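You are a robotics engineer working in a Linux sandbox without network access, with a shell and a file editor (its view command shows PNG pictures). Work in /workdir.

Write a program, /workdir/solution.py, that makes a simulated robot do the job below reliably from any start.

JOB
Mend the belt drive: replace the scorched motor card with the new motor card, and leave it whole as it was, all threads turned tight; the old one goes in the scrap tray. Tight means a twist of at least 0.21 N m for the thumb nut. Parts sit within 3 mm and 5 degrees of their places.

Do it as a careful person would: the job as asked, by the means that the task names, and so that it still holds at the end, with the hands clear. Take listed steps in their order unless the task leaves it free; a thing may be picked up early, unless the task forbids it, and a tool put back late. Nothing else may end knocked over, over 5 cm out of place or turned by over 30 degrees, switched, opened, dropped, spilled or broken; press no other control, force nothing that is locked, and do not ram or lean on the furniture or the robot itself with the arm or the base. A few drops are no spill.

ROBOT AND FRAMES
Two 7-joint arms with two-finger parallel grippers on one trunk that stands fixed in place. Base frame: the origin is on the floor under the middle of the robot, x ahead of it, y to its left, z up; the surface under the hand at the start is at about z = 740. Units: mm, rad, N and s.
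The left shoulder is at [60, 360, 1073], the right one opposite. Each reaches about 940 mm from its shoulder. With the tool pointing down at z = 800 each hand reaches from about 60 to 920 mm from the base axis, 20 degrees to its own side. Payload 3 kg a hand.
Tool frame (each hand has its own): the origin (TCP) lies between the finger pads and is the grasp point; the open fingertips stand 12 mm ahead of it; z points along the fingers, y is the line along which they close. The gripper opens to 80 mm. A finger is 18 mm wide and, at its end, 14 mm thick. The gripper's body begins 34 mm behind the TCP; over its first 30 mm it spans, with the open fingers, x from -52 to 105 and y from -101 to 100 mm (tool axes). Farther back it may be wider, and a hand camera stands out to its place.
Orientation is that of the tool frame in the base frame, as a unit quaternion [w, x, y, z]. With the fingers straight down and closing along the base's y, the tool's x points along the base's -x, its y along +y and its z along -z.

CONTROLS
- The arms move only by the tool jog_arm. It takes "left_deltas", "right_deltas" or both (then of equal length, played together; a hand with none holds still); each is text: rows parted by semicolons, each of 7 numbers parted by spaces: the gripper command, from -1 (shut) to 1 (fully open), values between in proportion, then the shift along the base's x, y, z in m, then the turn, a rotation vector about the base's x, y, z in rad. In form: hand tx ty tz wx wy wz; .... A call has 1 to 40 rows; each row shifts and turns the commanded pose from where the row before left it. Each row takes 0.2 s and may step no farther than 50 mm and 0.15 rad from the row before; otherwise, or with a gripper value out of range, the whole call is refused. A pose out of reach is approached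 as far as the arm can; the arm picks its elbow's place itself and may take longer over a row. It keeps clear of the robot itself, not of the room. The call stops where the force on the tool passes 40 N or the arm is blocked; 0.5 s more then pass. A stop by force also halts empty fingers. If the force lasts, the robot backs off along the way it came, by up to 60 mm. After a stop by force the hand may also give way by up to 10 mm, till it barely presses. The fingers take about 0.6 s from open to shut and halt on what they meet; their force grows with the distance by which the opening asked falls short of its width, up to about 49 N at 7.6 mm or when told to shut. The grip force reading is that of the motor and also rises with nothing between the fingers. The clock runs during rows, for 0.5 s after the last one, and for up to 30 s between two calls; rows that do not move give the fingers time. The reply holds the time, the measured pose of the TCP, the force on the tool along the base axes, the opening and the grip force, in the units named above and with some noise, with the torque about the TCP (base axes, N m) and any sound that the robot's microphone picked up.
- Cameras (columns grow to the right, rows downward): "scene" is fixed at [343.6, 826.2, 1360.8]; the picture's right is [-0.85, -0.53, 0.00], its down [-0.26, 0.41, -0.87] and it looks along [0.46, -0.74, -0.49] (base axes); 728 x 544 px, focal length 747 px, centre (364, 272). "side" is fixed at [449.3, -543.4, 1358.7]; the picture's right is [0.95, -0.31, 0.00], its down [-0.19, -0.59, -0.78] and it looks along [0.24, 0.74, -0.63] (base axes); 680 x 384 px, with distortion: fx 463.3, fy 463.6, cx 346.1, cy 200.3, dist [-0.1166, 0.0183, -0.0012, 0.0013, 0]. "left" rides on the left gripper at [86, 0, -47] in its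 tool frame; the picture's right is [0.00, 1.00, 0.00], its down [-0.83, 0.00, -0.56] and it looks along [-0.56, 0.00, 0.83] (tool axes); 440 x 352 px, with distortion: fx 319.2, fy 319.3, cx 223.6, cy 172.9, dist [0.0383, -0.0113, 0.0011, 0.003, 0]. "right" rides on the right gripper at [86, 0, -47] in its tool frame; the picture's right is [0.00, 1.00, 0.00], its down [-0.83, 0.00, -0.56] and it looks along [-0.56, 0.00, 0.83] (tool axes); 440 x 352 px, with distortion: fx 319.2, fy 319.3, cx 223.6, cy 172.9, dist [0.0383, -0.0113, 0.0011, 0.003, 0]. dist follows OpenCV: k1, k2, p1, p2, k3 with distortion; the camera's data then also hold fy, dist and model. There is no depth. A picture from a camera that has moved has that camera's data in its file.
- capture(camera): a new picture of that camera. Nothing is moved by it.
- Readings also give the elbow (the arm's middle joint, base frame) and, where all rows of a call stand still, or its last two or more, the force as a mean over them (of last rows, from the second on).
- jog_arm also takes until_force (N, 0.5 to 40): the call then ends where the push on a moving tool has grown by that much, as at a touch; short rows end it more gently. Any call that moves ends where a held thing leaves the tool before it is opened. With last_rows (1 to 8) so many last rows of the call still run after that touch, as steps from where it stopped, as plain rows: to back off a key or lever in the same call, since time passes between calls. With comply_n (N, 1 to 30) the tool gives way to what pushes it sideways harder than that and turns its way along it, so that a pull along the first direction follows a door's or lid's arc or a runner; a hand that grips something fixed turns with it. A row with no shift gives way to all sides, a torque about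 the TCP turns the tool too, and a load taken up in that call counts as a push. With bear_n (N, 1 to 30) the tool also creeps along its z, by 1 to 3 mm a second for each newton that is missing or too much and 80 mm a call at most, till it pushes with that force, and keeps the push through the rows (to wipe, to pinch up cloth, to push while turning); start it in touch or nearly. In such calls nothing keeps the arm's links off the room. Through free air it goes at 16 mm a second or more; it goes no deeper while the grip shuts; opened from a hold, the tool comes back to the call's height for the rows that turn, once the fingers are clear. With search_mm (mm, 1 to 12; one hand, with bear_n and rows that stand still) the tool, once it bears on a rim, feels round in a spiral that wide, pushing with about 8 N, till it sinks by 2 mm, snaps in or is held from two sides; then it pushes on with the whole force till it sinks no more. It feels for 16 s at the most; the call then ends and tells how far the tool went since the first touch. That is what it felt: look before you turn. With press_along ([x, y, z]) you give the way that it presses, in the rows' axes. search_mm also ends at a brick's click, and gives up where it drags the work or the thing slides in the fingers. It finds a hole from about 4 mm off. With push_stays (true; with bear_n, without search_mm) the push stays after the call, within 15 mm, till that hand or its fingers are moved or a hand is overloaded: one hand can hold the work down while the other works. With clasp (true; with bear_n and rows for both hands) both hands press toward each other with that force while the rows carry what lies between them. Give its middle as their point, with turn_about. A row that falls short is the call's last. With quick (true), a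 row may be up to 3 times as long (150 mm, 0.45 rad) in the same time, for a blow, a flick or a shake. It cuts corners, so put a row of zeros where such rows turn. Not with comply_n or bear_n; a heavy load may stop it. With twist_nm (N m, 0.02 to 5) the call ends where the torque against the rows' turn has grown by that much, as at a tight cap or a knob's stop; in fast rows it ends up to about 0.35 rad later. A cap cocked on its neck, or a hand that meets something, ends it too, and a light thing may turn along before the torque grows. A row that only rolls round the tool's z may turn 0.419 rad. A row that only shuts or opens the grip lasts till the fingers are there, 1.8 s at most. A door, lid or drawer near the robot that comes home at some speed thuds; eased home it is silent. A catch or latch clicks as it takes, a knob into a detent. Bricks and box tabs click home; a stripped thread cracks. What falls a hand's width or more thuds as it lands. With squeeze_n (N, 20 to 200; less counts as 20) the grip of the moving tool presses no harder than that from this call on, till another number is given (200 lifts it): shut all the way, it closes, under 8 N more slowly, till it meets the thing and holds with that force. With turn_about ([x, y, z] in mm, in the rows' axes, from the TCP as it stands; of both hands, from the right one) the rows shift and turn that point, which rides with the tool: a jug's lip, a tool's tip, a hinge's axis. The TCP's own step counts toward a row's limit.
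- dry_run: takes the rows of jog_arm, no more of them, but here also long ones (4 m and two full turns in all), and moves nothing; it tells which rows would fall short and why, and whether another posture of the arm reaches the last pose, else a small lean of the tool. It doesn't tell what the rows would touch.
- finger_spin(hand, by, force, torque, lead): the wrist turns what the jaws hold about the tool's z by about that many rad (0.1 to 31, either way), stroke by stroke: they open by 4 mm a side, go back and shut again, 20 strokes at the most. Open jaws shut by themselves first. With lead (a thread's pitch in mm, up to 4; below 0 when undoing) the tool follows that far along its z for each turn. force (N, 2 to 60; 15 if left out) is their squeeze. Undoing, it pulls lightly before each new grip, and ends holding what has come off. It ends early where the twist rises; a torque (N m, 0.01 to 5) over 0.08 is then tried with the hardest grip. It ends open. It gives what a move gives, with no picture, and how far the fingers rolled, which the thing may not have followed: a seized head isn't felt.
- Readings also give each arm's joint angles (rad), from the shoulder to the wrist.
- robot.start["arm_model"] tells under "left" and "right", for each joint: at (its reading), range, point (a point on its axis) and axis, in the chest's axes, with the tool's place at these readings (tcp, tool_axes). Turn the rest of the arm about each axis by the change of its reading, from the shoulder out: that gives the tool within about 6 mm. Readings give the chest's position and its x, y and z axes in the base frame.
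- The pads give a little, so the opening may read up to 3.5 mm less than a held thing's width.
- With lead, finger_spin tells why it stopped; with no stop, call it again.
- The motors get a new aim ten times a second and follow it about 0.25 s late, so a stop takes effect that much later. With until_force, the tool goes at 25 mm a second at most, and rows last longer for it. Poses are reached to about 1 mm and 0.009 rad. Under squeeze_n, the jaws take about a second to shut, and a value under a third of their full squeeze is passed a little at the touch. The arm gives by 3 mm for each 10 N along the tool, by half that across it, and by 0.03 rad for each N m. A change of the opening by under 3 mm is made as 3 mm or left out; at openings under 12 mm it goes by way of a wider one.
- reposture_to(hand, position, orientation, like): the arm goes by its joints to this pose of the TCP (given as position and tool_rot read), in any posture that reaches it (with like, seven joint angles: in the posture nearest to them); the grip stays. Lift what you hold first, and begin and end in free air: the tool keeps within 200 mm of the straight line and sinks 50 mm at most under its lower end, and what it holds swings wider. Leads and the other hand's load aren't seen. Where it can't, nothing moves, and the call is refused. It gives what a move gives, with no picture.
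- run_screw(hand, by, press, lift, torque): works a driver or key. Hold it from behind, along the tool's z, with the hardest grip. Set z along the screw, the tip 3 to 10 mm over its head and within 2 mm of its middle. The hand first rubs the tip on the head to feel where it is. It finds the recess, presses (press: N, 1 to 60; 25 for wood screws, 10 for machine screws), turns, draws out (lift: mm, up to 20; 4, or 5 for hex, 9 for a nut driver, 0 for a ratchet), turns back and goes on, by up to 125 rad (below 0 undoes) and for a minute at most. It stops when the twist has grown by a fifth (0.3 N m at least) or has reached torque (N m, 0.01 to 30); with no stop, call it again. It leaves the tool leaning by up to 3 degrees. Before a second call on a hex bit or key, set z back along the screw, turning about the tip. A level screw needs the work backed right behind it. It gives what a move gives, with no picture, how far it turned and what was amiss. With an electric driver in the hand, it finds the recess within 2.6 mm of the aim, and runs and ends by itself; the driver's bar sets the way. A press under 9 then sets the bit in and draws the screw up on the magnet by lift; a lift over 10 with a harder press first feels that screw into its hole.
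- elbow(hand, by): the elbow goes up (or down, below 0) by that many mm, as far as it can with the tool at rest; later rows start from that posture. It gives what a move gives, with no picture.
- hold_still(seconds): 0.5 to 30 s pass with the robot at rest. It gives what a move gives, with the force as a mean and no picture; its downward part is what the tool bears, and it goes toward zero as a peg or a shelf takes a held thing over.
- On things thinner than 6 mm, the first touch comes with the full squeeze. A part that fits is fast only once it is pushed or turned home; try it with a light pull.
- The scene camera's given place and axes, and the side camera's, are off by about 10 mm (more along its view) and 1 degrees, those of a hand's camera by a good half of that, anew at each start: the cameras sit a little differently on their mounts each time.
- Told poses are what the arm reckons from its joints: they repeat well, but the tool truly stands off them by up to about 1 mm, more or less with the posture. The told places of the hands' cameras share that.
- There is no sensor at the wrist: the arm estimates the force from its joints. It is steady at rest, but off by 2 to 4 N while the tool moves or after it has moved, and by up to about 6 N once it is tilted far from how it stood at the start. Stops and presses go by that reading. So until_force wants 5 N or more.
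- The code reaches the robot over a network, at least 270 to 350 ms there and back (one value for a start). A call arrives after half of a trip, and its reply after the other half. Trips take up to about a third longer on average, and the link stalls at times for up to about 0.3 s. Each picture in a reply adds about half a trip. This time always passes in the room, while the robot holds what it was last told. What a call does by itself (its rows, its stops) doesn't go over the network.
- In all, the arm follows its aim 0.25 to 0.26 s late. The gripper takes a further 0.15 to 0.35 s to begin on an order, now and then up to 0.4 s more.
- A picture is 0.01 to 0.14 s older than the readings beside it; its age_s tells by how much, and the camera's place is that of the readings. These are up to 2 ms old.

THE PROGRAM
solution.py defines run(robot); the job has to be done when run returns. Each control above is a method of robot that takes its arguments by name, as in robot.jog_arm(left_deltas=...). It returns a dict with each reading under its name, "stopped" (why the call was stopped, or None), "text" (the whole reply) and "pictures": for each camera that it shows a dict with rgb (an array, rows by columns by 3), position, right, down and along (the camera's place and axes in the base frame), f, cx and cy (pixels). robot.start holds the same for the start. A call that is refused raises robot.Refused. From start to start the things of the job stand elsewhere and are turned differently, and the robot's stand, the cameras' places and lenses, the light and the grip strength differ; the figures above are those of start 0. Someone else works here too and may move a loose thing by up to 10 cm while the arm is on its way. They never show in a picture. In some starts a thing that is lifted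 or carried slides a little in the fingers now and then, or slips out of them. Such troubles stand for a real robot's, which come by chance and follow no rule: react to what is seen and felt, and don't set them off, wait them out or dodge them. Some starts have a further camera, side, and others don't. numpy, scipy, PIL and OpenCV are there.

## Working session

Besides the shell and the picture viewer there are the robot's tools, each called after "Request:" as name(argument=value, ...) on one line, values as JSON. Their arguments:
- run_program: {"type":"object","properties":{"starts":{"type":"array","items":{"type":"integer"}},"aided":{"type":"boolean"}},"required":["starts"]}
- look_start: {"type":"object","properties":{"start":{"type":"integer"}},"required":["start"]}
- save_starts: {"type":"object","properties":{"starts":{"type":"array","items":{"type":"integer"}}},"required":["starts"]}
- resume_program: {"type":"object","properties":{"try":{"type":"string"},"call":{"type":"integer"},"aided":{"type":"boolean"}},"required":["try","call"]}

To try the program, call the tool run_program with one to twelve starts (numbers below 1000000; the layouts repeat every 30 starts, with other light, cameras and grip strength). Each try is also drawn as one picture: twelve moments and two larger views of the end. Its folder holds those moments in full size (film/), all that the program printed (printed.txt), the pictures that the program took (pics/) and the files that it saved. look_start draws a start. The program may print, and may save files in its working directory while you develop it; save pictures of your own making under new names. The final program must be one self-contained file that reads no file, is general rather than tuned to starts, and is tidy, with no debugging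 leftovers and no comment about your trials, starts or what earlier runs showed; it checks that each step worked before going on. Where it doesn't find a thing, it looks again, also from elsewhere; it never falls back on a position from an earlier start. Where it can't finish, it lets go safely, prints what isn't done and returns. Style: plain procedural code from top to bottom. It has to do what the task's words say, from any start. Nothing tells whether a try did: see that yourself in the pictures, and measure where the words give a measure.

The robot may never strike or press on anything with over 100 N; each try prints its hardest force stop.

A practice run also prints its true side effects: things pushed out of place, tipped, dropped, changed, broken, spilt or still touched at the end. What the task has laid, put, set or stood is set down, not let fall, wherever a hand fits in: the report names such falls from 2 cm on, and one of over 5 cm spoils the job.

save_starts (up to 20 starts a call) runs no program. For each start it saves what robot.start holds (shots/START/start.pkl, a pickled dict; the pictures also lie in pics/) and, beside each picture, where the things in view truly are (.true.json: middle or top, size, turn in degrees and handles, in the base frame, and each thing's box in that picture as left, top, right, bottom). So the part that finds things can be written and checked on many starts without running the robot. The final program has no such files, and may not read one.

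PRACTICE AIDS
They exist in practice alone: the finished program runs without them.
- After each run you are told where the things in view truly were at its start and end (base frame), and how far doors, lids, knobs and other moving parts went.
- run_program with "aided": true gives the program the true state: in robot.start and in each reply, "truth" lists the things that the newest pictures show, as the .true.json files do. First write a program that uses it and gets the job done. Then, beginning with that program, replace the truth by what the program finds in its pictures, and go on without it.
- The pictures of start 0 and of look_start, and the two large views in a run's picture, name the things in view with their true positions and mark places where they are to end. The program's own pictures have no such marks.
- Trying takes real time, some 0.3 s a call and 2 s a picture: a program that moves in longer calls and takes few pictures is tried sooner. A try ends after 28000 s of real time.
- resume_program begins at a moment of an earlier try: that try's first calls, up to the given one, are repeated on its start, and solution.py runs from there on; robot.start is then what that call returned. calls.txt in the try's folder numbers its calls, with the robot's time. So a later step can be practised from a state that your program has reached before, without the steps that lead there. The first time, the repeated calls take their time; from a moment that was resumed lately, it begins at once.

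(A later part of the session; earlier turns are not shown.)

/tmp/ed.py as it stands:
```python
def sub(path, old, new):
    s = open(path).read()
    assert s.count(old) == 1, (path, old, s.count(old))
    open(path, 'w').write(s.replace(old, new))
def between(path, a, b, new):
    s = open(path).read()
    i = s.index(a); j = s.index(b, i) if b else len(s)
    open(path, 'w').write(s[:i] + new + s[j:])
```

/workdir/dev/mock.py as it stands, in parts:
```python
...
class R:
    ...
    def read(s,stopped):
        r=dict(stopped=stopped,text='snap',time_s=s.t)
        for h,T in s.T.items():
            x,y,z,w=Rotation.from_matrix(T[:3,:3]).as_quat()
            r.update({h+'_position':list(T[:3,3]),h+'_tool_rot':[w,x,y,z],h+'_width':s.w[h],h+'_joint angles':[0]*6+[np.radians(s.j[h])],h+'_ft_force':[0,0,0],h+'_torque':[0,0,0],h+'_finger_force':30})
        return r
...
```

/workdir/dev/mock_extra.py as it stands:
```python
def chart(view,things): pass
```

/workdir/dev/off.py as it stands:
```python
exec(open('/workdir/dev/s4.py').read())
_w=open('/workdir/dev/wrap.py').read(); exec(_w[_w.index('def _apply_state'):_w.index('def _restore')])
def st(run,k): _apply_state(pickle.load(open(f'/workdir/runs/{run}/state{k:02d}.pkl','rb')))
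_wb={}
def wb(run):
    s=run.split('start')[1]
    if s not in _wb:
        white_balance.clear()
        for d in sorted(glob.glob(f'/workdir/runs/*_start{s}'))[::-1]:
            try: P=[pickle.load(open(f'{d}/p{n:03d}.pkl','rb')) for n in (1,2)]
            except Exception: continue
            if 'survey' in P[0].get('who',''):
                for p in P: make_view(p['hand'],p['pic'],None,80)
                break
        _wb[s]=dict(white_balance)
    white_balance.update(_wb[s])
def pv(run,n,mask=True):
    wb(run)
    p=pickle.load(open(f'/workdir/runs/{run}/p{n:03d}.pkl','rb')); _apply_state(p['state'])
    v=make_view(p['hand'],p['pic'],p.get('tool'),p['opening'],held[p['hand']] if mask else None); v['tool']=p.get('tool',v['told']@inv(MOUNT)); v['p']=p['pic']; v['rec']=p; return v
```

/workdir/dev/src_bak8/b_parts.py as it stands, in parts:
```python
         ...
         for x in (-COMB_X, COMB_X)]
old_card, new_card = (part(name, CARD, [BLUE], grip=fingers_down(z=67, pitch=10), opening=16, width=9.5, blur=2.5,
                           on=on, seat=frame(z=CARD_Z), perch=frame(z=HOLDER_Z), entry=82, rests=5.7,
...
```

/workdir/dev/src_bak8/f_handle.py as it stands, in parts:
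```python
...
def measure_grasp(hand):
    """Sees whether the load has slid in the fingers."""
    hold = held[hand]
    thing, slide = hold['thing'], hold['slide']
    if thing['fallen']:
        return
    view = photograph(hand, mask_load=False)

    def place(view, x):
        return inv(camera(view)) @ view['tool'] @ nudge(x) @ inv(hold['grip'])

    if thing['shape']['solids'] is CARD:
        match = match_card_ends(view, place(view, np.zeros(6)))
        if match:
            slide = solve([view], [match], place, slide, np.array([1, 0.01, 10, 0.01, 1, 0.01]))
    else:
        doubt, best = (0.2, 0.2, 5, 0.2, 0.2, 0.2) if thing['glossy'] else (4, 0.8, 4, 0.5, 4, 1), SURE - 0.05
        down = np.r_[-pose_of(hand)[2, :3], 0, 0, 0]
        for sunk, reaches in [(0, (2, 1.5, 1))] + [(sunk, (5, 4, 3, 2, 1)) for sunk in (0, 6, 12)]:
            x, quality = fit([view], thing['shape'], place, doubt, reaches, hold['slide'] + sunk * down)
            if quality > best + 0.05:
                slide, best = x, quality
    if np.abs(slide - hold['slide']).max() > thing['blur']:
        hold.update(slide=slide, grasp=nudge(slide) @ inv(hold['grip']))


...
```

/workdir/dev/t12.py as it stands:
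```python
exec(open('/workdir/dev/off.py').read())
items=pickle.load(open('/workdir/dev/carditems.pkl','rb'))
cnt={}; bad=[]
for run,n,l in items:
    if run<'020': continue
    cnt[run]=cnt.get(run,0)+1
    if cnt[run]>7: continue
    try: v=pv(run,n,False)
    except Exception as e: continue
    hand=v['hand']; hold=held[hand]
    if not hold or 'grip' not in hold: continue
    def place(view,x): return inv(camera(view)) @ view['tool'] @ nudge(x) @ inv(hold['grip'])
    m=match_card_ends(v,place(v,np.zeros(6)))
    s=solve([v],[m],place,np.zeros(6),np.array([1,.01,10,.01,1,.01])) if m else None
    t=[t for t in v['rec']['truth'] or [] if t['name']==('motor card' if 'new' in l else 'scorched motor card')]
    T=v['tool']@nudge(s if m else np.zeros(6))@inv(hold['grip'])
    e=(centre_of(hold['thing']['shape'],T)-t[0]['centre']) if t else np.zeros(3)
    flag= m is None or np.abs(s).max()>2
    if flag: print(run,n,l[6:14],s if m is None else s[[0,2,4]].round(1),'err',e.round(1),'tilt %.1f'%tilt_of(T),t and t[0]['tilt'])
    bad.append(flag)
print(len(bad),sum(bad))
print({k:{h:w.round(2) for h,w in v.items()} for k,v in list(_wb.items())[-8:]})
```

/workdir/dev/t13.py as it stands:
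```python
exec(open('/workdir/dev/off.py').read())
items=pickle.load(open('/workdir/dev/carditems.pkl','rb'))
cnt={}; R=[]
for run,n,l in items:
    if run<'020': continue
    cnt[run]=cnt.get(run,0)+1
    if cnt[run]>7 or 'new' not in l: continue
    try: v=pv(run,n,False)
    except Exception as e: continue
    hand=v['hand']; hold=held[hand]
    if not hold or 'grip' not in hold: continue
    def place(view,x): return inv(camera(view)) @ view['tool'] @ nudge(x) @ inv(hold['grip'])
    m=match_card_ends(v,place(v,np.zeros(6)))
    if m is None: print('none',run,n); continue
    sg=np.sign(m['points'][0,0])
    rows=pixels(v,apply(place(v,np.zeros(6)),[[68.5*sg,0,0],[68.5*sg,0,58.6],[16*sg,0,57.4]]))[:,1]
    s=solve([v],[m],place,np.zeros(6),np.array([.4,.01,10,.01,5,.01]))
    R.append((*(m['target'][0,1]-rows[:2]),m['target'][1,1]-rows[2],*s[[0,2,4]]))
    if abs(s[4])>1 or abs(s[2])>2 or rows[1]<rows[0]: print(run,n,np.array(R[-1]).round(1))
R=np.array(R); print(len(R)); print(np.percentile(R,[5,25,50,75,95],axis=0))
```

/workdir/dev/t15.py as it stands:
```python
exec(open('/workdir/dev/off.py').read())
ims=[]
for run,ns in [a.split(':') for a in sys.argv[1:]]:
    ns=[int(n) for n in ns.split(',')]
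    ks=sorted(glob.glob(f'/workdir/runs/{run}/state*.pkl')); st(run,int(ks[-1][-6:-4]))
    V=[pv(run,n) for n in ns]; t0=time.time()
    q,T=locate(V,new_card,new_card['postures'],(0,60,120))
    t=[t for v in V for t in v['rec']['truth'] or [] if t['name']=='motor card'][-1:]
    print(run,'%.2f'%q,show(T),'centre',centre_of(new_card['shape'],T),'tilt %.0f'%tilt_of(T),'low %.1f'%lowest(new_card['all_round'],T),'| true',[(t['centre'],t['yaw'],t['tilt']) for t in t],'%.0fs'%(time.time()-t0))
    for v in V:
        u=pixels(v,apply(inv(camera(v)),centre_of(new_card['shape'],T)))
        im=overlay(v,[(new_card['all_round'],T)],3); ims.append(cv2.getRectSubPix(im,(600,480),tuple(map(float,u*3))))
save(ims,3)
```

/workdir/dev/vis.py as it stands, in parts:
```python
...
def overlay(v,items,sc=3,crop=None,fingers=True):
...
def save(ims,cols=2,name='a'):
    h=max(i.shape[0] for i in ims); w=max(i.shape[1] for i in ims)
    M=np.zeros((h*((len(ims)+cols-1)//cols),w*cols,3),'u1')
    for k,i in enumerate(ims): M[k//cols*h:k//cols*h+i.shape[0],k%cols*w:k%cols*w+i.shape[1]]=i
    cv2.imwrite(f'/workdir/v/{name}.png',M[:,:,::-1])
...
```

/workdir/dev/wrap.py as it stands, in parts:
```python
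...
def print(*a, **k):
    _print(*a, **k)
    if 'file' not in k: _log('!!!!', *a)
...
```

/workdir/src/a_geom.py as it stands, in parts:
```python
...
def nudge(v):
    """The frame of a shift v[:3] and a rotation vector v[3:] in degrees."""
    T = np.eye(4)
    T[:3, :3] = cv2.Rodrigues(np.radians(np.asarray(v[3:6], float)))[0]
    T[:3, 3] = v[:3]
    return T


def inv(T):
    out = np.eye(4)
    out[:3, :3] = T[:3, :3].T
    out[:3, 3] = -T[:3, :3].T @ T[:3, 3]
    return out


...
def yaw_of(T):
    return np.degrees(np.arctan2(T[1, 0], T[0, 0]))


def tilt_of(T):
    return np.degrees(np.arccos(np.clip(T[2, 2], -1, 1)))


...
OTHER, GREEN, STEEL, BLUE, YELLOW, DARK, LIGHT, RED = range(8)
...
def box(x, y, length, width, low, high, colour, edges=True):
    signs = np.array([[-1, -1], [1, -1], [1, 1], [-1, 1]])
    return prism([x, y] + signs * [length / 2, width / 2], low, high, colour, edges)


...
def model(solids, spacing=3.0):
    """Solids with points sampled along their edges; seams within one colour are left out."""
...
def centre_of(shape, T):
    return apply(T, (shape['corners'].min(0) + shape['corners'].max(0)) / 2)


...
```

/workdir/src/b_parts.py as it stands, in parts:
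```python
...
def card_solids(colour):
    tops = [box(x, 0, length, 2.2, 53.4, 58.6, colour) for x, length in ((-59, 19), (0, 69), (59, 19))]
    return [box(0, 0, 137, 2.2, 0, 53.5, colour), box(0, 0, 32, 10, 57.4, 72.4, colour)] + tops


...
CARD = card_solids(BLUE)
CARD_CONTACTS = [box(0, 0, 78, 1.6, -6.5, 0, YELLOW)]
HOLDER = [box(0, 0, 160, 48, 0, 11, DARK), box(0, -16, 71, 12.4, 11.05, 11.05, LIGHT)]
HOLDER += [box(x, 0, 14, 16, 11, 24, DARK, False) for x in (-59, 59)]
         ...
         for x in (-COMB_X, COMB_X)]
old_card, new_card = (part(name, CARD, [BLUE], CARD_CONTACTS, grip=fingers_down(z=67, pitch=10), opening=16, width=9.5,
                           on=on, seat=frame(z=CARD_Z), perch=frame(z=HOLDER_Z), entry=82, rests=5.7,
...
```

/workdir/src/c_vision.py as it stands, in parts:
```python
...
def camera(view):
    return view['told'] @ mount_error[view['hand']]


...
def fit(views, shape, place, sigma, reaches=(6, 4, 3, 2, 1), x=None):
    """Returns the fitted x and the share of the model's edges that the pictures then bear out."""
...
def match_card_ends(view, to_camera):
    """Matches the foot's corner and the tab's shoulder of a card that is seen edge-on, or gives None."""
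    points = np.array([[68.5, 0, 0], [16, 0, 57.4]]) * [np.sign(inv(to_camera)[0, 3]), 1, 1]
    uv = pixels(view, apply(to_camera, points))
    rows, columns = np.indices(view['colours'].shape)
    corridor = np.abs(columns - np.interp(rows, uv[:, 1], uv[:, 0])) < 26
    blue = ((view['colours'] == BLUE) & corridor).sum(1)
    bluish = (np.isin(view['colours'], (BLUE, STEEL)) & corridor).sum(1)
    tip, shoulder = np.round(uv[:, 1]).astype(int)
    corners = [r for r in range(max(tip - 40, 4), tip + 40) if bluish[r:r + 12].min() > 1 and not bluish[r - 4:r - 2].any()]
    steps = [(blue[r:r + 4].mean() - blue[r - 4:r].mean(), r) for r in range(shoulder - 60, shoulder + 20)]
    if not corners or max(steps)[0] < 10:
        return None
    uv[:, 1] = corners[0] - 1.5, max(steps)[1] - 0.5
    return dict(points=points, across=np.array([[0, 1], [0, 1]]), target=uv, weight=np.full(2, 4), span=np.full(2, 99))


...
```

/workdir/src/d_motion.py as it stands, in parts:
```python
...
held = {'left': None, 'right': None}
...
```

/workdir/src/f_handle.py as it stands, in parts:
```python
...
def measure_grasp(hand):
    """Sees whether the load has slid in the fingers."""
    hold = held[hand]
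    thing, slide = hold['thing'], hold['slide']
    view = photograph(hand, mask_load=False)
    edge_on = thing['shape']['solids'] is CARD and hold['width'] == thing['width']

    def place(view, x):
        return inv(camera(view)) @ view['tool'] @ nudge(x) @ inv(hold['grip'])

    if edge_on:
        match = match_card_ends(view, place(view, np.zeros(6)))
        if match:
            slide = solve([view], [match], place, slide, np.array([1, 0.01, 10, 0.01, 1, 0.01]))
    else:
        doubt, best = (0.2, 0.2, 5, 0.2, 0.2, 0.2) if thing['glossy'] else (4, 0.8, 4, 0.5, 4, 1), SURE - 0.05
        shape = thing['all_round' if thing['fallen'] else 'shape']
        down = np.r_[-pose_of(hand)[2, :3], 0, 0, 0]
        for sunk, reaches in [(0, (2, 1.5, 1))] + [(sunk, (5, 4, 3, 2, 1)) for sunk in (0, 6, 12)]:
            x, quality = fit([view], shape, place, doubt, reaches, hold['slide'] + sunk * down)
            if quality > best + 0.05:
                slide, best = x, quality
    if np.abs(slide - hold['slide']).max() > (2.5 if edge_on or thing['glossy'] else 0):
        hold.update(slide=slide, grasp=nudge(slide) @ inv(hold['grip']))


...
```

View /workdir/v/a.png

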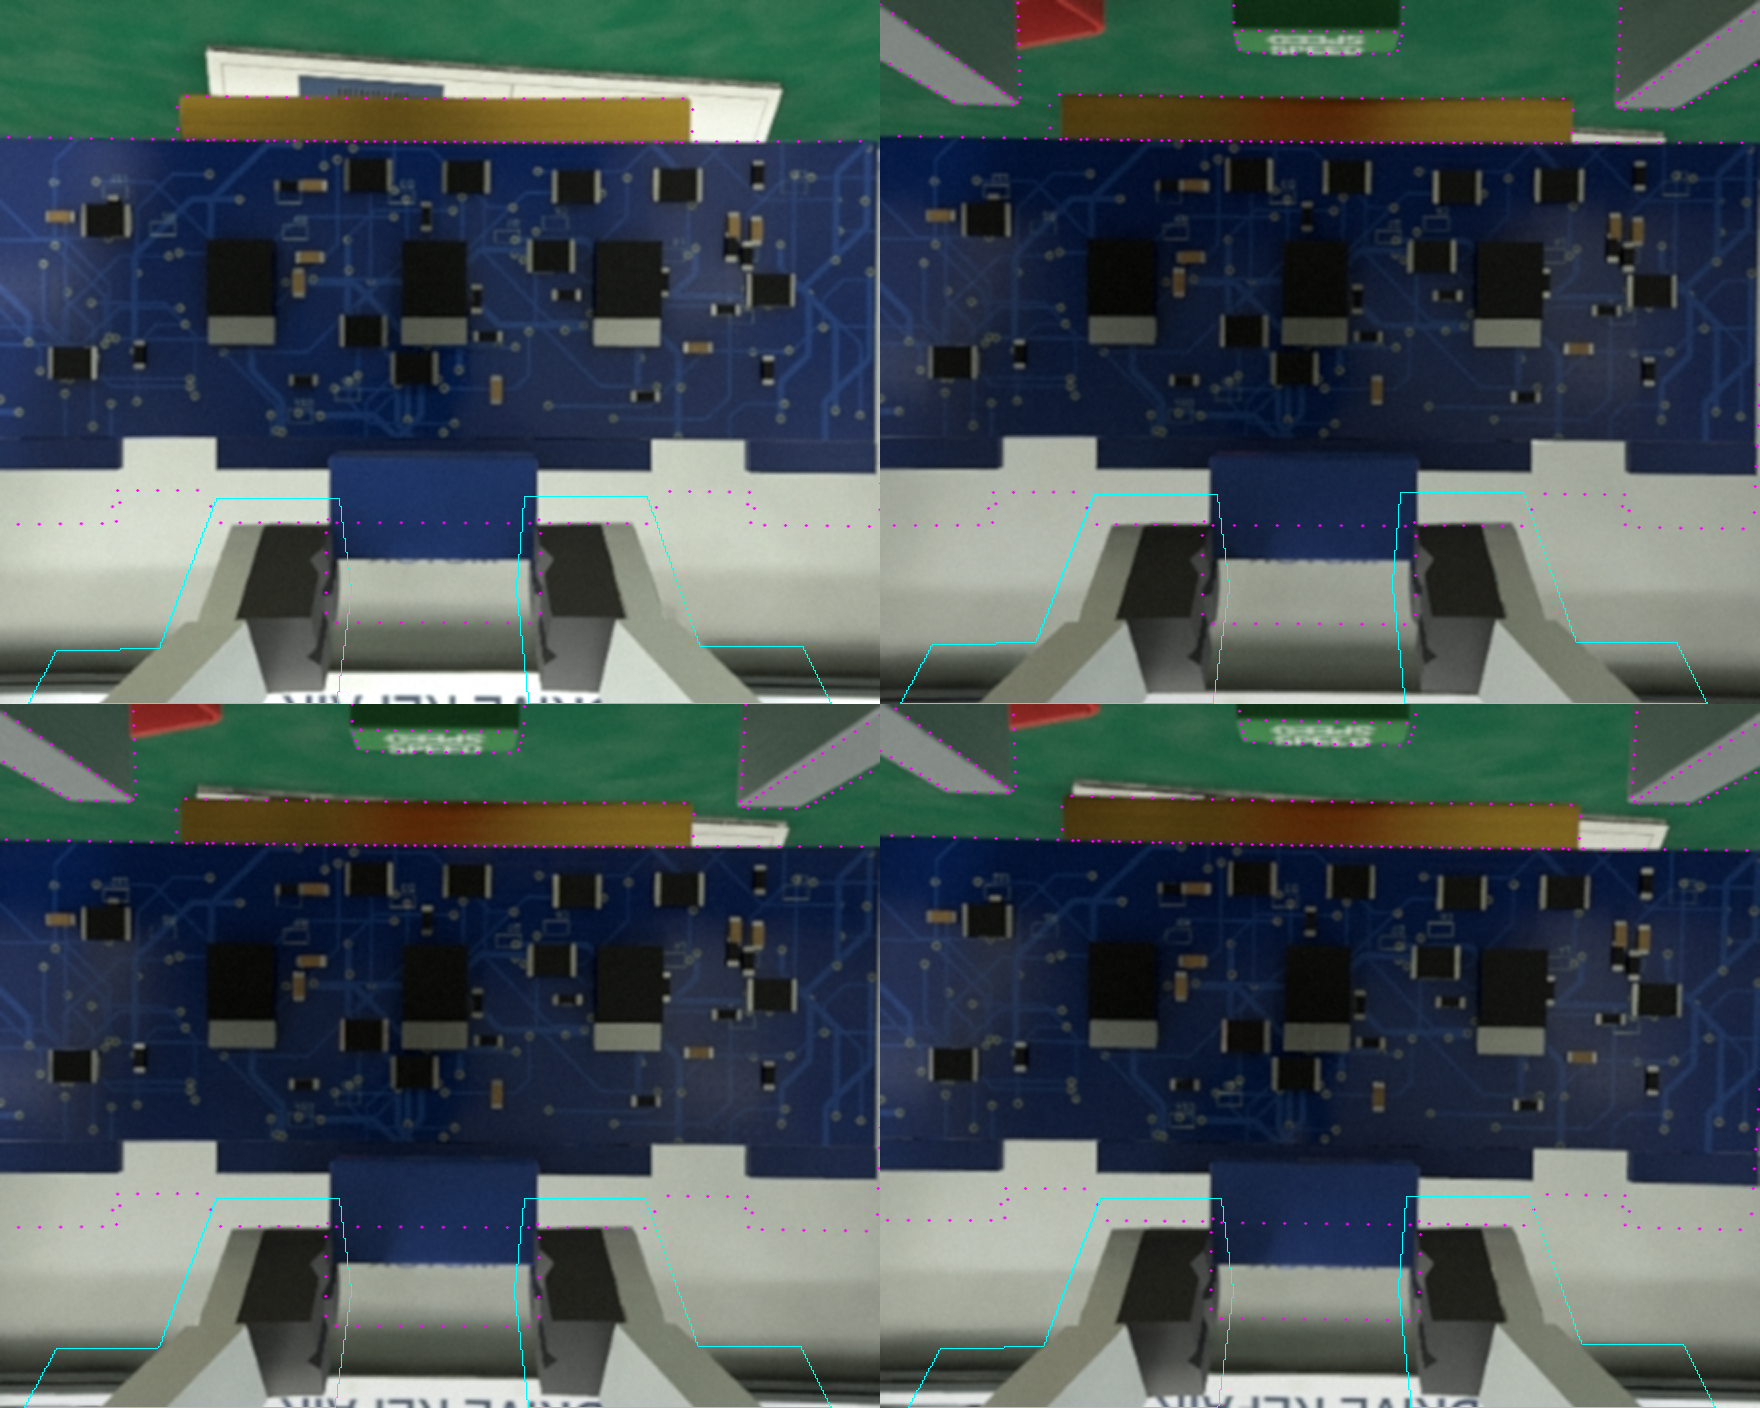

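```bash
cd /workdir; python - <<'E'
exec(open('/tmp/ed.py').read())
B='/workdir/src/b_parts.py'
sub(B,"""    return [box(0, 0, 137, 2.2, 0, 53.5, colour), box(0, 0, 32, 10, 57.4, 72.4, colour)] + tops
""","""    contacts = box(0, 0, 78, 1.6, 0, 7, YELLOW)
    return [box(0, 0, 137, 2.2, 7, 53.5, colour), box(0, 0, 32, 10, 57.4, 72.4, colour), contacts] + tops
""")
sub(B,"CARD_CONTACTS = [box(0, 0, 78, 1.6, -6.5, 0, YELLOW)]\n","")
sub(B,"[BLUE], CARD_CONTACTS, grip","[BLUE], grip")
sub('/workdir/src/f_handle.py',"        shape = thing['all_round' if thing['fallen'] else 'shape']\n","")
sub('/workdir/src/f_handle.py',"fit([view], shape, place, doubt","fit([view], thing['shape'], place, doubt")
sub('/workdir/src/c_vision.py',"[[68.5, 0, 0], [16","[[68.5, 0, 7], [16")
E
cat > dev/t19.py <<'E'
exec(open('/workdir/dev/off.py').read())
from scipy.optimize import least_squares
def mk(p):
    L,zb,zn,zt,sl,n0,n1,tb,tt=p
    tops=[box(x,0,l,2.2,zn-.1,zt,BLUE) for x,l in ((-(L/2+n1)/2,L/2-n1),(0,2*n0),((L/2+n1)/2,L/2-n1))]
    return [box(0,0,L,2.2,zb,zn,BLUE),box(0,0,32,10,tb,tt,BLUE),box(0,0,sl,1.6,0,zb,YELLOW)]+tops
ims=[]; sh=model(mk([137,7,53.5,58.6,78,34.5,49.5,57.4,72.4]) if len(sys.argv)<2 else mk(eval(sys.argv[1])))
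for n in (13,14,15,16,21,25,31):
    v=pv('031_start75',n,False); hold=held['left']
    place=lambda view,x: inv(camera(view))@view['tool']@nudge(x)@inv(hold['grip'])
    best=max((fit([v],sh,place,(4,.8,4,.5,4,1),(5,4,3,2,1),np.r_[-s*v['tool'][2,:3],0,0,0]) for s in (0,6,12)),key=lambda f:f[1])
    T=v['tool']@nudge(best[0])@inv(hold['grip']); t=[t for t in v['rec']['truth'] if t['name']=='motor card'][0]
    print(n,best[0],'%.2f'%best[1],centre_of(sh,T),'%.1f %.1f'%(yaw_of(T),tilt_of(T)),t['centre'],t['yaw'],t['tilt'])
    ims.append(overlay(v,[(sh,T)],3))
save(ims[:1],1)
E
python dev/t19.py; python dev/t13.py | tail -7
```

```text
13 [ 6.    0.29  5.97 -0.26  1.25  0.45] 0.83 [624.92  62.94 938.06] 89.2 1.5 [624.0, 63.0, 938.0] 89.0 1
14 [ 5.04  0.67  5.93 -0.36  2.21  0.56] 0.82 [627.66  62.35 883.46] 89.7 0.1 [627.0, 62.0, 883.0] 89.0 2
15 [ 5.34  0.4   5.77 -0.33  1.84  0.54] 0.81 [627.92  62.66 882.84] 89.7 2.1 [627.0, 63.0, 882.0] 89.0 4
16 [ 5.55  0.44  5.91 -0.41  1.99  0.65] 0.82 [626.89  64.52 883.43] 90.0 0.7 [626.0, 64.0, 883.0] 90.0 2
21 [ 4.81 -0.11  5.63 -0.7   3.1   1.03] 0.80 [629.91  61.15 883.48] 90.2 1.1 [629.0, 62.0, 883.0] 90.0 3
25 [ 4.54  0.34  5.73 -0.35  3.9   0.83] 0.81 [626.59  63.07 883.6 ] 88.4 1.9 [626.0, 63.0, 883.0] 88.0 3
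31 [ 7.1  -0.03  7.21 -0.07  7.8  -0.1 ] 0.81 [628.06  59.91 879.09] 89.9 3.2 [628.0, 60.0, 879.0] 90.0 1
030_start80 46 [ -4.9 -34.8  -6.3   0.    2.1   1.8]
106
[[ -5.62 -30.36  -2.82  -0.    -0.85  -0.08]
 [ -3.18 -24.78  -1.78   0.    -0.2    0.45]
 [ -1.81 -19.62  -0.49   0.01   0.24   0.97]
 [ -0.06 -13.68   0.72   0.01   0.64   1.3 ]
 [  1.49  -3.69   2.52   0.01   0.98   1.85]]
```

View /workdir/v/a.png

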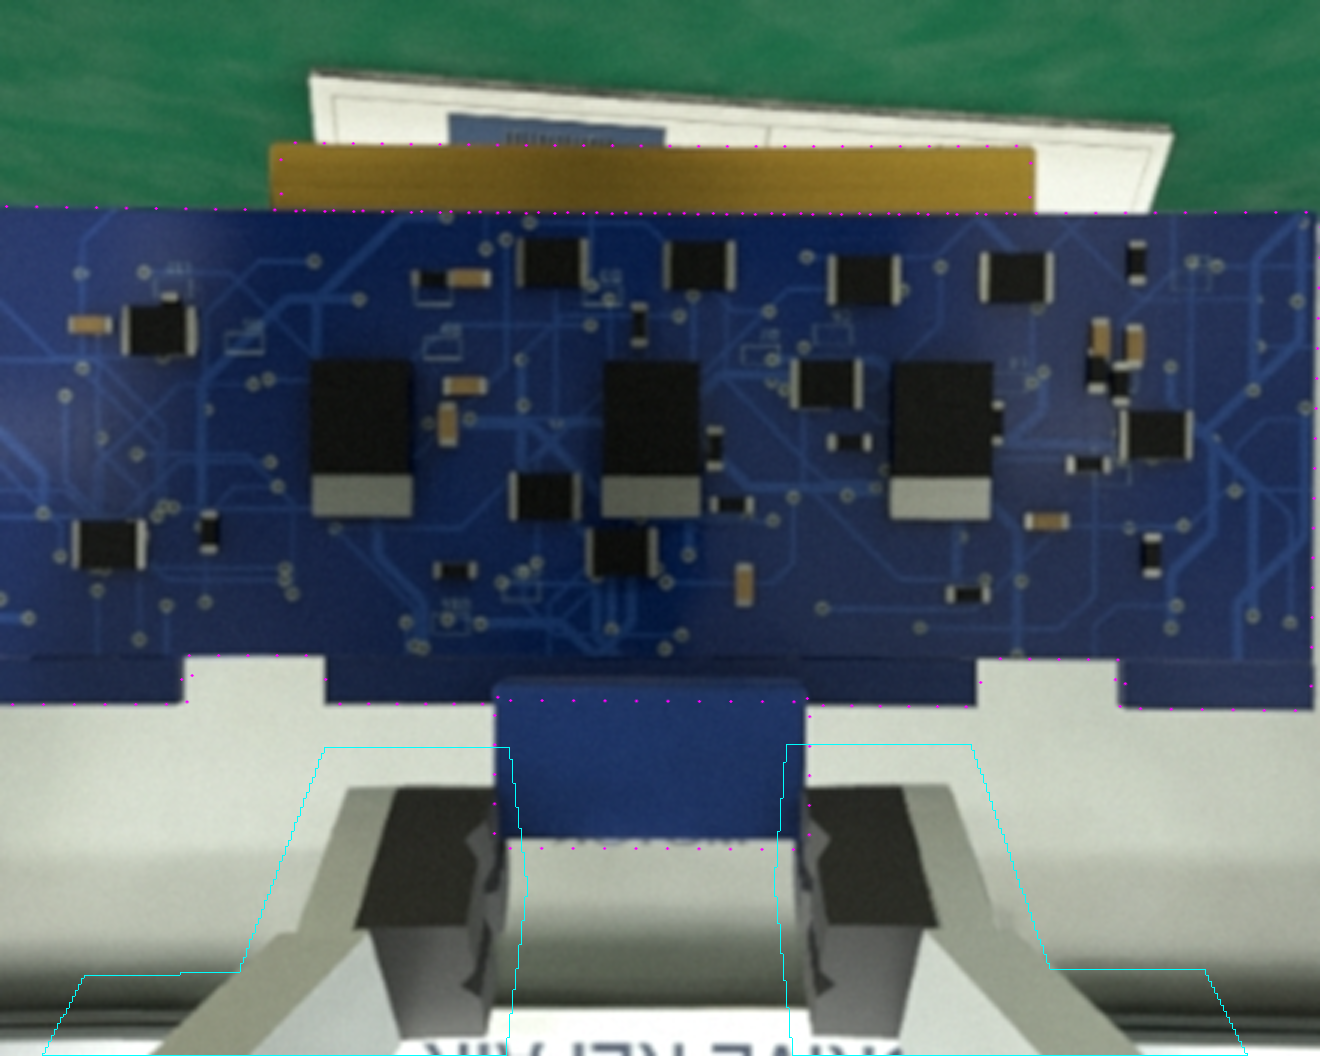

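```bash
cd /workdir; python dev/t19.py "[137.4,7,53.5,58.6,80,34,50,56,71.6]"; python - <<'E'
exec(open('/tmp/ed.py').read())
B='/workdir/src/b_parts.py'
between(B,"    tops = [box(x, 0, length, 2.2, 53.4","\n\nNUT =","""    tops = [box(x, 0, length, 2.2, 53.4, 58.6, colour) for x, length in ((-59.3, 18.6), (0, 68), (59.3, 18.6))]
    board, tab = box(0, 0, 137.2, 2.2, 7, 53.5, colour), box(0, 0, 32, 10, 56.4, 72, colour)
    return [board, tab, box(0, 0, 80, 1.6, 0, 7, YELLOW)] + tops
""")
sub('/workdir/src/c_vision.py',"[[68.5, 0, 7], [16","[[68.5, 0, 2], [16")
E
python dev/t15.py 030_start75:46,47,48 030_start75:49,50,51 022_start44:90,91,92 031_start75:5,6,7 031_start75:9,10,11 021_start47:108,109,110
```

```text
13 [ 6.09  0.04  5.95 -0.19  1.07  0.5 ] 0.97 [624.94  62.68 937.64] 89.2 1.3 [624.0, 63.0, 938.0] 89.0 1
14 [ 5.73  0.53  5.41 -0.34  1.1   0.57] 0.96 [627.52  62.2  882.95] 89.7 1.2 [627.0, 62.0, 883.0] 89.0 2
15 [ 5.67  0.17  5.54 -0.28  1.3   0.58] 0.95 [627.88  62.42 882.38] 89.6 2.6 [627.0, 63.0, 882.0] 89.0 4
16 [ 5.92  0.24  5.64 -0.34  1.41  0.69] 0.96 [626.81  64.3  882.97] 90.0 1.2 [626.0, 64.0, 883.0] 90.0 2
21 [ 5.63 -0.17  5.04 -0.65  1.74  1.04] 0.96 [629.79  61.08 882.94] 90.1 2.4 [629.0, 62.0, 883.0] 90.0 3
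25 [ 5.05  0.33  5.4  -0.26  3.    0.88] 0.95 [626.59  63.04 883.1 ] 88.3 2.8 [626.0, 63.0, 883.0] 88.0 3
31 [ 7.84  0.    6.59 -0.08  6.47 -0.12] 0.98 [627.93  59.94 878.56] 89.9 1.9 [628.0, 60.0, 879.0] 90.0 1
030_start75 0.86 [847.36 321.72 767.  ] [  90.33    0.   -108.  ] centre [813.12 321.52 755.88] tilt 108 low 740.0 | true [([813.0, 324.0, 758.0], -90.0, 110)] 2s
030_start75 0.84 [828.52 264.35 759.85] [  76.04   -6.85 -101.58] centre [794.5  273.69 752.67] tilt 101 low 738.7 | true [([794.0, 276.0, 755.0], -104.0, 103)] 13s
022_start44 0.92 [852.19 288.77 780.87] [  58.     -4.63 -118.69] centre [826.15 306.69 763.64] tilt 119 low 740.8 | true [([826.0, 307.0, 763.0], -122.0, 119)] 3s
031_start75 0.88 [871.75 355.82 763.61] [ 88.79   0.41 -90.62] centre [835.76 356.57 763.22] tilt 91 low 757.7 | true [([836.0, 359.0, 765.0], -91.0, 90)] 2s
031_start75 0.82 [763.09 621.47 741.05] [-0.05  0.   86.  ] centre [763.05 585.56 743.56] tilt 86 low 740.0 | true [([763.0, 588.0, 743.0], 0.0, 86)] 17s
021_start47 0.68 [817.25 360.4  749.25] [123.53   4.04   2.21] centre [817.01 363.28 785.13] tilt 5 low 746.4 | true [([817.0, 364.0, 785.0], -57.0, 4)] 13s
```

```bash
cd /workdir && ls src dev | head -100 && wc -l src/*.py && cat dev/build.sh
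```

```text
dev:
base.py
build.sh
cal0.pkl
carditems.pkl
ctx.sh
e1.py
e10.py
e11.py
e12.py
e13.py
e14.py
e15.py
e2.py
e3.py
e4.py
e5.py
e6.py
e7.py
e8.py
e9.py
geo.py
lay.py
lay2.py
lg.sh
maps.pkl
mock.py
mock_extra.py
mont.py
mv.py
off.py
s1.py
s2.py
s3.py
s4.py
s5.py
s6.py
s7.py
s8.py
s9.py
slides.py
src_bak1
src_bak2
src_bak3
src_bak4
src_bak5
src_bak6
src_bak7
src_bak8
t1.py
t10.py
t11.py
t12.py
t13.py
t14.py
t15.py
t16.py
t17.py
t18.py
t19.py
t2.py
t3.py
t4.py
t5.py
t6.py
t7.py
t8.py
t9.py
topd.py
u1.py
u2.py
u3.py
u4.py
u5.py
u6.py
vis.py
wrap.py

src:
a_geom.py
b_parts.py
c_vision.py
d_motion.py
e_plan.py
f_handle.py
g_rescue.py
h_job.py
  173 src/a_geom.py
  109 src/b_parts.py
  321 src/c_vision.py
  210 src/d_motion.py
  272 src/e_plan.py
  223 src/f_handle.py
  335 src/g_rescue.py
  370 src/h_job.py
 2013 total
cd /workdir; cat src/[a-h]_*.py dev/wrap.py "$@" > solution.py; python -c "exec(open('solution.py').read())"
```

```bash
cd /workdir && (timeout 280 python dev/t12.py 2>&1 | tail -15) & cd /workdir && (timeout 280 python dev/mock.py 014_start37 dev/mock_extra.py 2>&1 | tail -8); wait
```

```text
  655  229 refit air filter
  695  245 refit cover
  741  262 refit_nut 
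  800  282 refit_nut 
  856  302 return_holder 
  882  309 return_drive 
  914  321 withdraw 
end 918.300000000031 323
021_start46 35 scorched [-0.2 -2.3 -0.3] err [ 0.8 -0.6  1.2] tilt 0.7 0
021_start47 60 new card [ 0.2 10.3  0.1] err [-1.4  0.4  0.9] tilt 0.5 0
021_start47 61 new card [ 0.2 10.3  0.1] err [-1.1  0.3  1.7] tilt 0.5 0
022_start43 36 scorched [-0.6 10.5 -1.1] err [-1.5 -1.1  0.3] tilt 1.1 1
022_start43 38 scorched [-0.8 15.3 -1.3] err [-2.1 -0.4  0.4] tilt 1.2 0
027_start43 38 scorched [-2.1  2.  -3. ] err [ 1.7  1.2 -2.5] tilt 2.7 1
027_start57 46 scorched [-0.6  9.4 -1. ] err [ 0.7 -2.   1.9] tilt 1.2 1
027_start57 48 scorched [-0.8  8.2 -1.3] err [-0.5 -2.   2.7] tilt 11.5 10
030_start74 51 new card [-1.7  2.1 -2.6] err [ 0.2  2.5 -1.9] tilt 6.6 12
204 9
{'76': {'right': array([0.99, 1.  , 0.97], dtype=float32), 'left': array([0.96, 1.  , 0.98], dtype=float32)}, '77': {'right': array([0.95, 1.  , 1.  ], dtype=float32), 'left': array([1.02, 1.  , 0.94], dtype=float32)}, '78': {'right': array([0.96, 1.  , 1.02], dtype=float32), 'left': array([0.97, 1.  , 1.  ], dtype=float32)}, '79': {'right': array([0.94, 1.  , 1.01], dtype=float32), 'left': array([0.97, 1.  , 1.01], dtype=float32)}, '80': {'right': array([0.95, 1.  , 0.93], dtype=float32), 'left': array([0.98, 1.  , 0.95], dtype=float32)}, '81': {'right': array([0.98, 1.  , 0.97], dtype=float32), 'left': array([1.  , 1.  , 0.96], dtype=float32)}, '82': {'right': array([1.03, 1.  , 1.02], dtype=float32), 'left': array([1.1 , 1.  , 0.99], dtype=float32)}, '83': {'right': array([0.98, 1.  , 0.94], dtype=float32), 'left': array([1.05, 1.  , 0.93], dtype=float32)}}
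```

```bash
cd /workdir && cat dev/t10.py && cat dev/wrap.py
```

```text
exec(open('/workdir/dev/off.py').read())
import re,time
def polish(view, shape, T):
    starts = [T @ frame(*shift) for shift in ((0, 0), (4, 0), (-4, 0), (0, 4), (0, -4))]
    return [fit_resting([view], shape, S, (2, 1.5, 1)) for S in starts]
n_all=0; t0=time.time()
for run in sys.argv[1:]:
    L=open(f'runs/{run}/log.txt').read().split('\n'); seen=0
    for i,l in enumerate(L):
        m=re.match(r'#\d+ PIC (\d+) ',l)
        if m and L[i+1].startswith('   recognise') and ' True ' in L[i+1]:
            n=int(m.group(1))
            if n>110: break
            name=L[i+1][13:L[i+1].index(' True')]
            x,y,z,yaw=map(float,re.search(r'\(([-\d.]+) ([-\d.]+) ([-\d.]+)\|([-\d.]+)',L[i+1]).groups())
            v=pv(run,n)
            th=min((t for t in THINGS if t['name']==name and t['pose'] is not None),key=lambda t:np.hypot(*(t['pose'][:2,3]-[x,y])))
            T=frame(x,y,z,yaw)
            r=polish(v,th['shape'],T); n_all+=1
            B,q=max(r,key=lambda s:s[1])
            d=gap(B,T)
            if d[0]>0.8 or (d[1]>0.6 and 'nut' not in name):
                tr=[L[j] for j in (i+2,i+3) if 'TRUE' in L[j]]
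                print(run[4:],n,name,(x,y,yaw),'%.2f ->'%r[0][1],B[:2,3].round(1),round(yaw_of(B),1),'%.2f'%q,l.split()[-1][:26],[re.search(r'\[(.*?)\] (\S+)',t).groups() for t in tr])
print(n_all,time.time()-t0)


# ---- development wrapper (not part of the final program)
import pickle as _pk, time as _time, sys as _sys, traceback as _tb
np.set_printoptions(precision=2, suppress=True, linewidth=220)
_L = dict(n=0, t0=_time.time(), file=None, truth=[], calls=0, goal={}, t=0)
def _log(*a):
    if _L['file'] is None: _L['file'] = open('log.txt', 'w')
    print(*a, file=_L['file'], flush=True)
def _show(T):
    if T is None: return 'None'
    e = Rotation.from_matrix(T[:3, :3]).as_euler('ZYX', degrees=True)
    return '(%.1f %.1f %.1f|%.1f %.1f %.1f)' % (*T[:3, 3], *e)
def _who(k=2):
    f = _sys._getframe(k); out = []
    while f and len(out) < 5:
        if not f.f_code.co_name.startswith(('_', '<')) and f.f_code.co_name not in ('send', 'run', 'call', 'photograph', 'persist', 'view_from') and f.f_globals is globals(): out.append(f.f_code.co_name)
        f = f.f_back
    return '<'.join(out[:3])
def _state():
    return dict(things=[dict({k: v for k, v in t.items() if k in ('pose', 'home', 'hold', 'place', 'name', 'drawn', 'fallen', 'barred', 'tight', 'tries')}, on=t['on'] and t['on']['name']) for t in THINGS],
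                mount=dict(mount_error), wb=dict(white_balance), calibrated=dict(calibrated), jaws=dict(jaws),
                held={h: v and dict(v, thing=[t is v['thing'] for t in THINGS].index(True)) for h, v in held.items()})
class _Robot:
    def __init__(s, r): s.r = r; s.start = r.start; s.Refused = r.Refused
    def __getattr__(s, name):
        def call(**kw):
            try: r = getattr(s.r, name)(**kw)
            except s.Refused as e: _log('REFUSED', name, e, _who()); raise
            _L['calls'] += 1
            if name == 'capture':
                _L['n'] += 1; h = kw['camera']
                _pk.dump(dict(pic=r['pictures'][h], hand=h, truth=r.get('truth'), who=_who(), tool=pose_of(h), opening=link['reading'].get(h + '_width'), state=_state()), open('p%03d.pkl' % _L['n'], 'wb'))
                _L['truth'] = r.get('truth') or []
                _log('#%d PIC %d %s' % (_L['calls'], _L['n'], h), _who())
            elif 'time_s' in r:
                h = kw.get('hand') or ('left' if 'left_deltas' in kw else 'right')
                ex = [l[:150].replace('the force on the tool changed by as much as was asked', 'FORCE').replace("; the commanded pose now lies on the row's line", '') for l in r['text'].split('\n') if not l.startswith(('left_', 'right_', 'time_s', 'chest', 'stops so')) and 'joints allow' not in l]
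                link['reading'] = r; _L['t'] = r['time_s']
                P = pose_of(h); lean, yaw = attitude(h, P); G = _L['goal'].get(h, P)
                _log('#%d %.0f/%.0f %s %s' % (_L['calls'], r['time_s'], _time.time() - _L['t0'], h[0], _who()), r[h + '_position'], 'y%.0f l%.0f' % (yaw, np.linalg.norm(lean)),
                     'e %.1f %.1f %.1f|%.1f %.1f %.1f' % (*(P - G)[:3, 3], *turn_between(G, P)), 'F %.0f %.0f %.0f' % tuple(r[h + '_ft_force']), 'Tz', r[h + '_torque'][2], 'w', r[h + '_width'], r[h + '_finger_force'],
                     'j%.0f %.0f %.0f %.0f' % tuple(np.degrees(r[h + '_joint angles'])[[0, 1, 2, 6]]), ex or '')
            return r
        return call
def _truth(*names):
    for t in _L['truth']:
        if not names or any(n in t['name'] for n in names): _log('     TRUE', t['name'], t.get('centre', t.get('top')), t.get('yaw'), t.get('tilt'), t.get('foot_top_z'))
def _spy(name, after=None, before=None):
    f = globals()[name]
    def _g(*a, **k):
        if before: before(*a, **k)
        r = f(*a, **k)
        if after: after(r, *a, **k)
        return r
    _g.__name__ = name
    globals()[name] = _g
_TN = {'drive': 'chassis', 'card holder': 'holder', 'scrap tray': 'scrap', 'scorched card': 'scorched', 'new card': 'motor card', 'air filter': 'filter', 'fan plate': 'plate', 'card comb': 'comb', 'thumb nut': 'nut', 'cover': 'cover'}
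def _setgoal(hand, steps, **k): _L['goal'][hand] = steps[-1][1]
_spy('send', before=_setgoal)
def _fit_after(r, *a, **k): _L['fit'] = r; _L.setdefault('fits', []).append(r)
_spy('fit', _fit_after)
def _like_after(r, *a, **k): _L['like'] = r
_spy('likeness', _like_after)
def _rec(r, view, thing):
    _log('   recognise', thing['name'], r, _show(thing['pose']), 'edge %.2f like %.2f share %.2f' % (max(f[1] for f in _L['fits'][-5:]), *_L['like'])); _truth(_TN[thing['name']])
_spy('recognise', _rec)
_spy('seek', lambda r, v, t: _log('   seek', t['name'], r, _show(t['pose'])))
def _mg(r, hand):
    _log('   grasp', held[hand]['thing']['name'], held[hand]['slide'], ['%.2f' % f[1] for f in _L['fits'][-4:]], _show(pose_of(hand) @ held[hand]['grasp'])); _truth(_TN[held[hand]['thing']['name']])
_spy('measure_grasp', _mg)
_spy('grasp', lambda r, h, t, g, T, w: _log('   took', t['name'], _show(T), held[h]['slide']))
_spy('calibrate', lambda r, v, *a: _log('   calibrate', _show(mount_error[v[0]['hand']]), _show(r[0]), '%.2f' % r[1]))
def _cs(r, h, t, g): _log('   seated', t['name'], r, _L['fit'][0], '%.2f' % _L['fit'][1]); _truth(_TN[t['name']])
_spy('check_seated', _cs)
_spy('locate', lambda r, v, t, p, l: (_log('   locate', t['name'], len(v), len(p), '%.2f' % r[0], _show(r[1])), _truth(_TN[t['name']])))
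_spy('descend', lambda r, h, t, g, o: t['on'] is None and _log('   close-up', t['name'], '%.2f %.2f' % _L['like']))
_spy('plan_rescue', lambda r, t, room: _log('   rescue', t['name'], r and (r[0], 'pinch', _show(t['pose'] @ r[1]), r[2], 'target', _show(r[3]), 'tool', _show(r[3] @ r[1]))))
_spy('plan_work_spot', lambda r: _log('   work spot', _show(r)))
def _step(step, *a):
    _L['step'] = _L.get('step', -1) + 1
    _log('==== STEP %d %s %s t=%.0f call=%d' % (_L['step'], step.__name__, a[0]['name'] if a and isinstance(a[0], dict) else '', _L['t'], _L['calls']))
    _pk.dump(dict(_state(), bare=bare, strange=strange, call=_L['calls']), open('state%02d.pkl' % _L['step'], 'wb'))
_spy('persist', before=_step)
_print = print
def print(*a, **k):
    _print(*a, **k)
    if 'file' not in k: _log('!!!!', *a)
_run = run
def run(robot):
    try: _run(_Robot(robot))
    except Exception: _log(_tb.format_exc()); raise
    finally: _print('sim %.0f real %.0f calls %d pics %d' % (_L['t'], _time.time() - _L['t0'], _L['calls'], _L['n']))
def _apply_state(S):
    byname = {t['name']: t for t in THINGS}
    for t, d in zip(THINGS, S['things']):
        t.update({k: v for k, v in d.items() if k != 'on'}); t['on'] = d['on'] and byname[d['on']]
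        if 'parking' in d: t.update(hold=d['parking'][:2], place=None if 'nut' in t['name'] else d['parking'][2])
    rest_on(cover, cover['on']); mount_error.update(S['mount']); calibrated.update(S['calibrated']); jaws.update(S['jaws'])
    for h, v in S['held'].items(): held[h] = v and dict(dict(width=THINGS[v['thing']]['width']), **dict(v, thing=THINGS[v['thing']]))
    white_balance.update(S.get('wb', {}))
    if 'bare' in S: bare[:], strange[:] = S['bare'], S['strange']
def _restore(robot, path):
    link.update(robot=robot, reading=robot.start); S = _pk.load(open('/workdir/runs/' + path, 'rb')); _apply_state(S); _L['calls'] = S.get('call', 0)
    for n in (1, 2):
        p = _pk.load(open('/workdir/runs/' + path.split('/')[0] + '/p%03d.pkl' % n, 'rb')); make_view(p['hand'], p['pic'], p['tool'], 80)
_spy('plan_shove', lambda r, t, room: _log('   shove', t['name'], r and (r[0], _show(r[1]), r[2])))
_spy('plan_side_step', lambda r, t: _log('   side step', t['name'], [_show(W) for W in r]))
```

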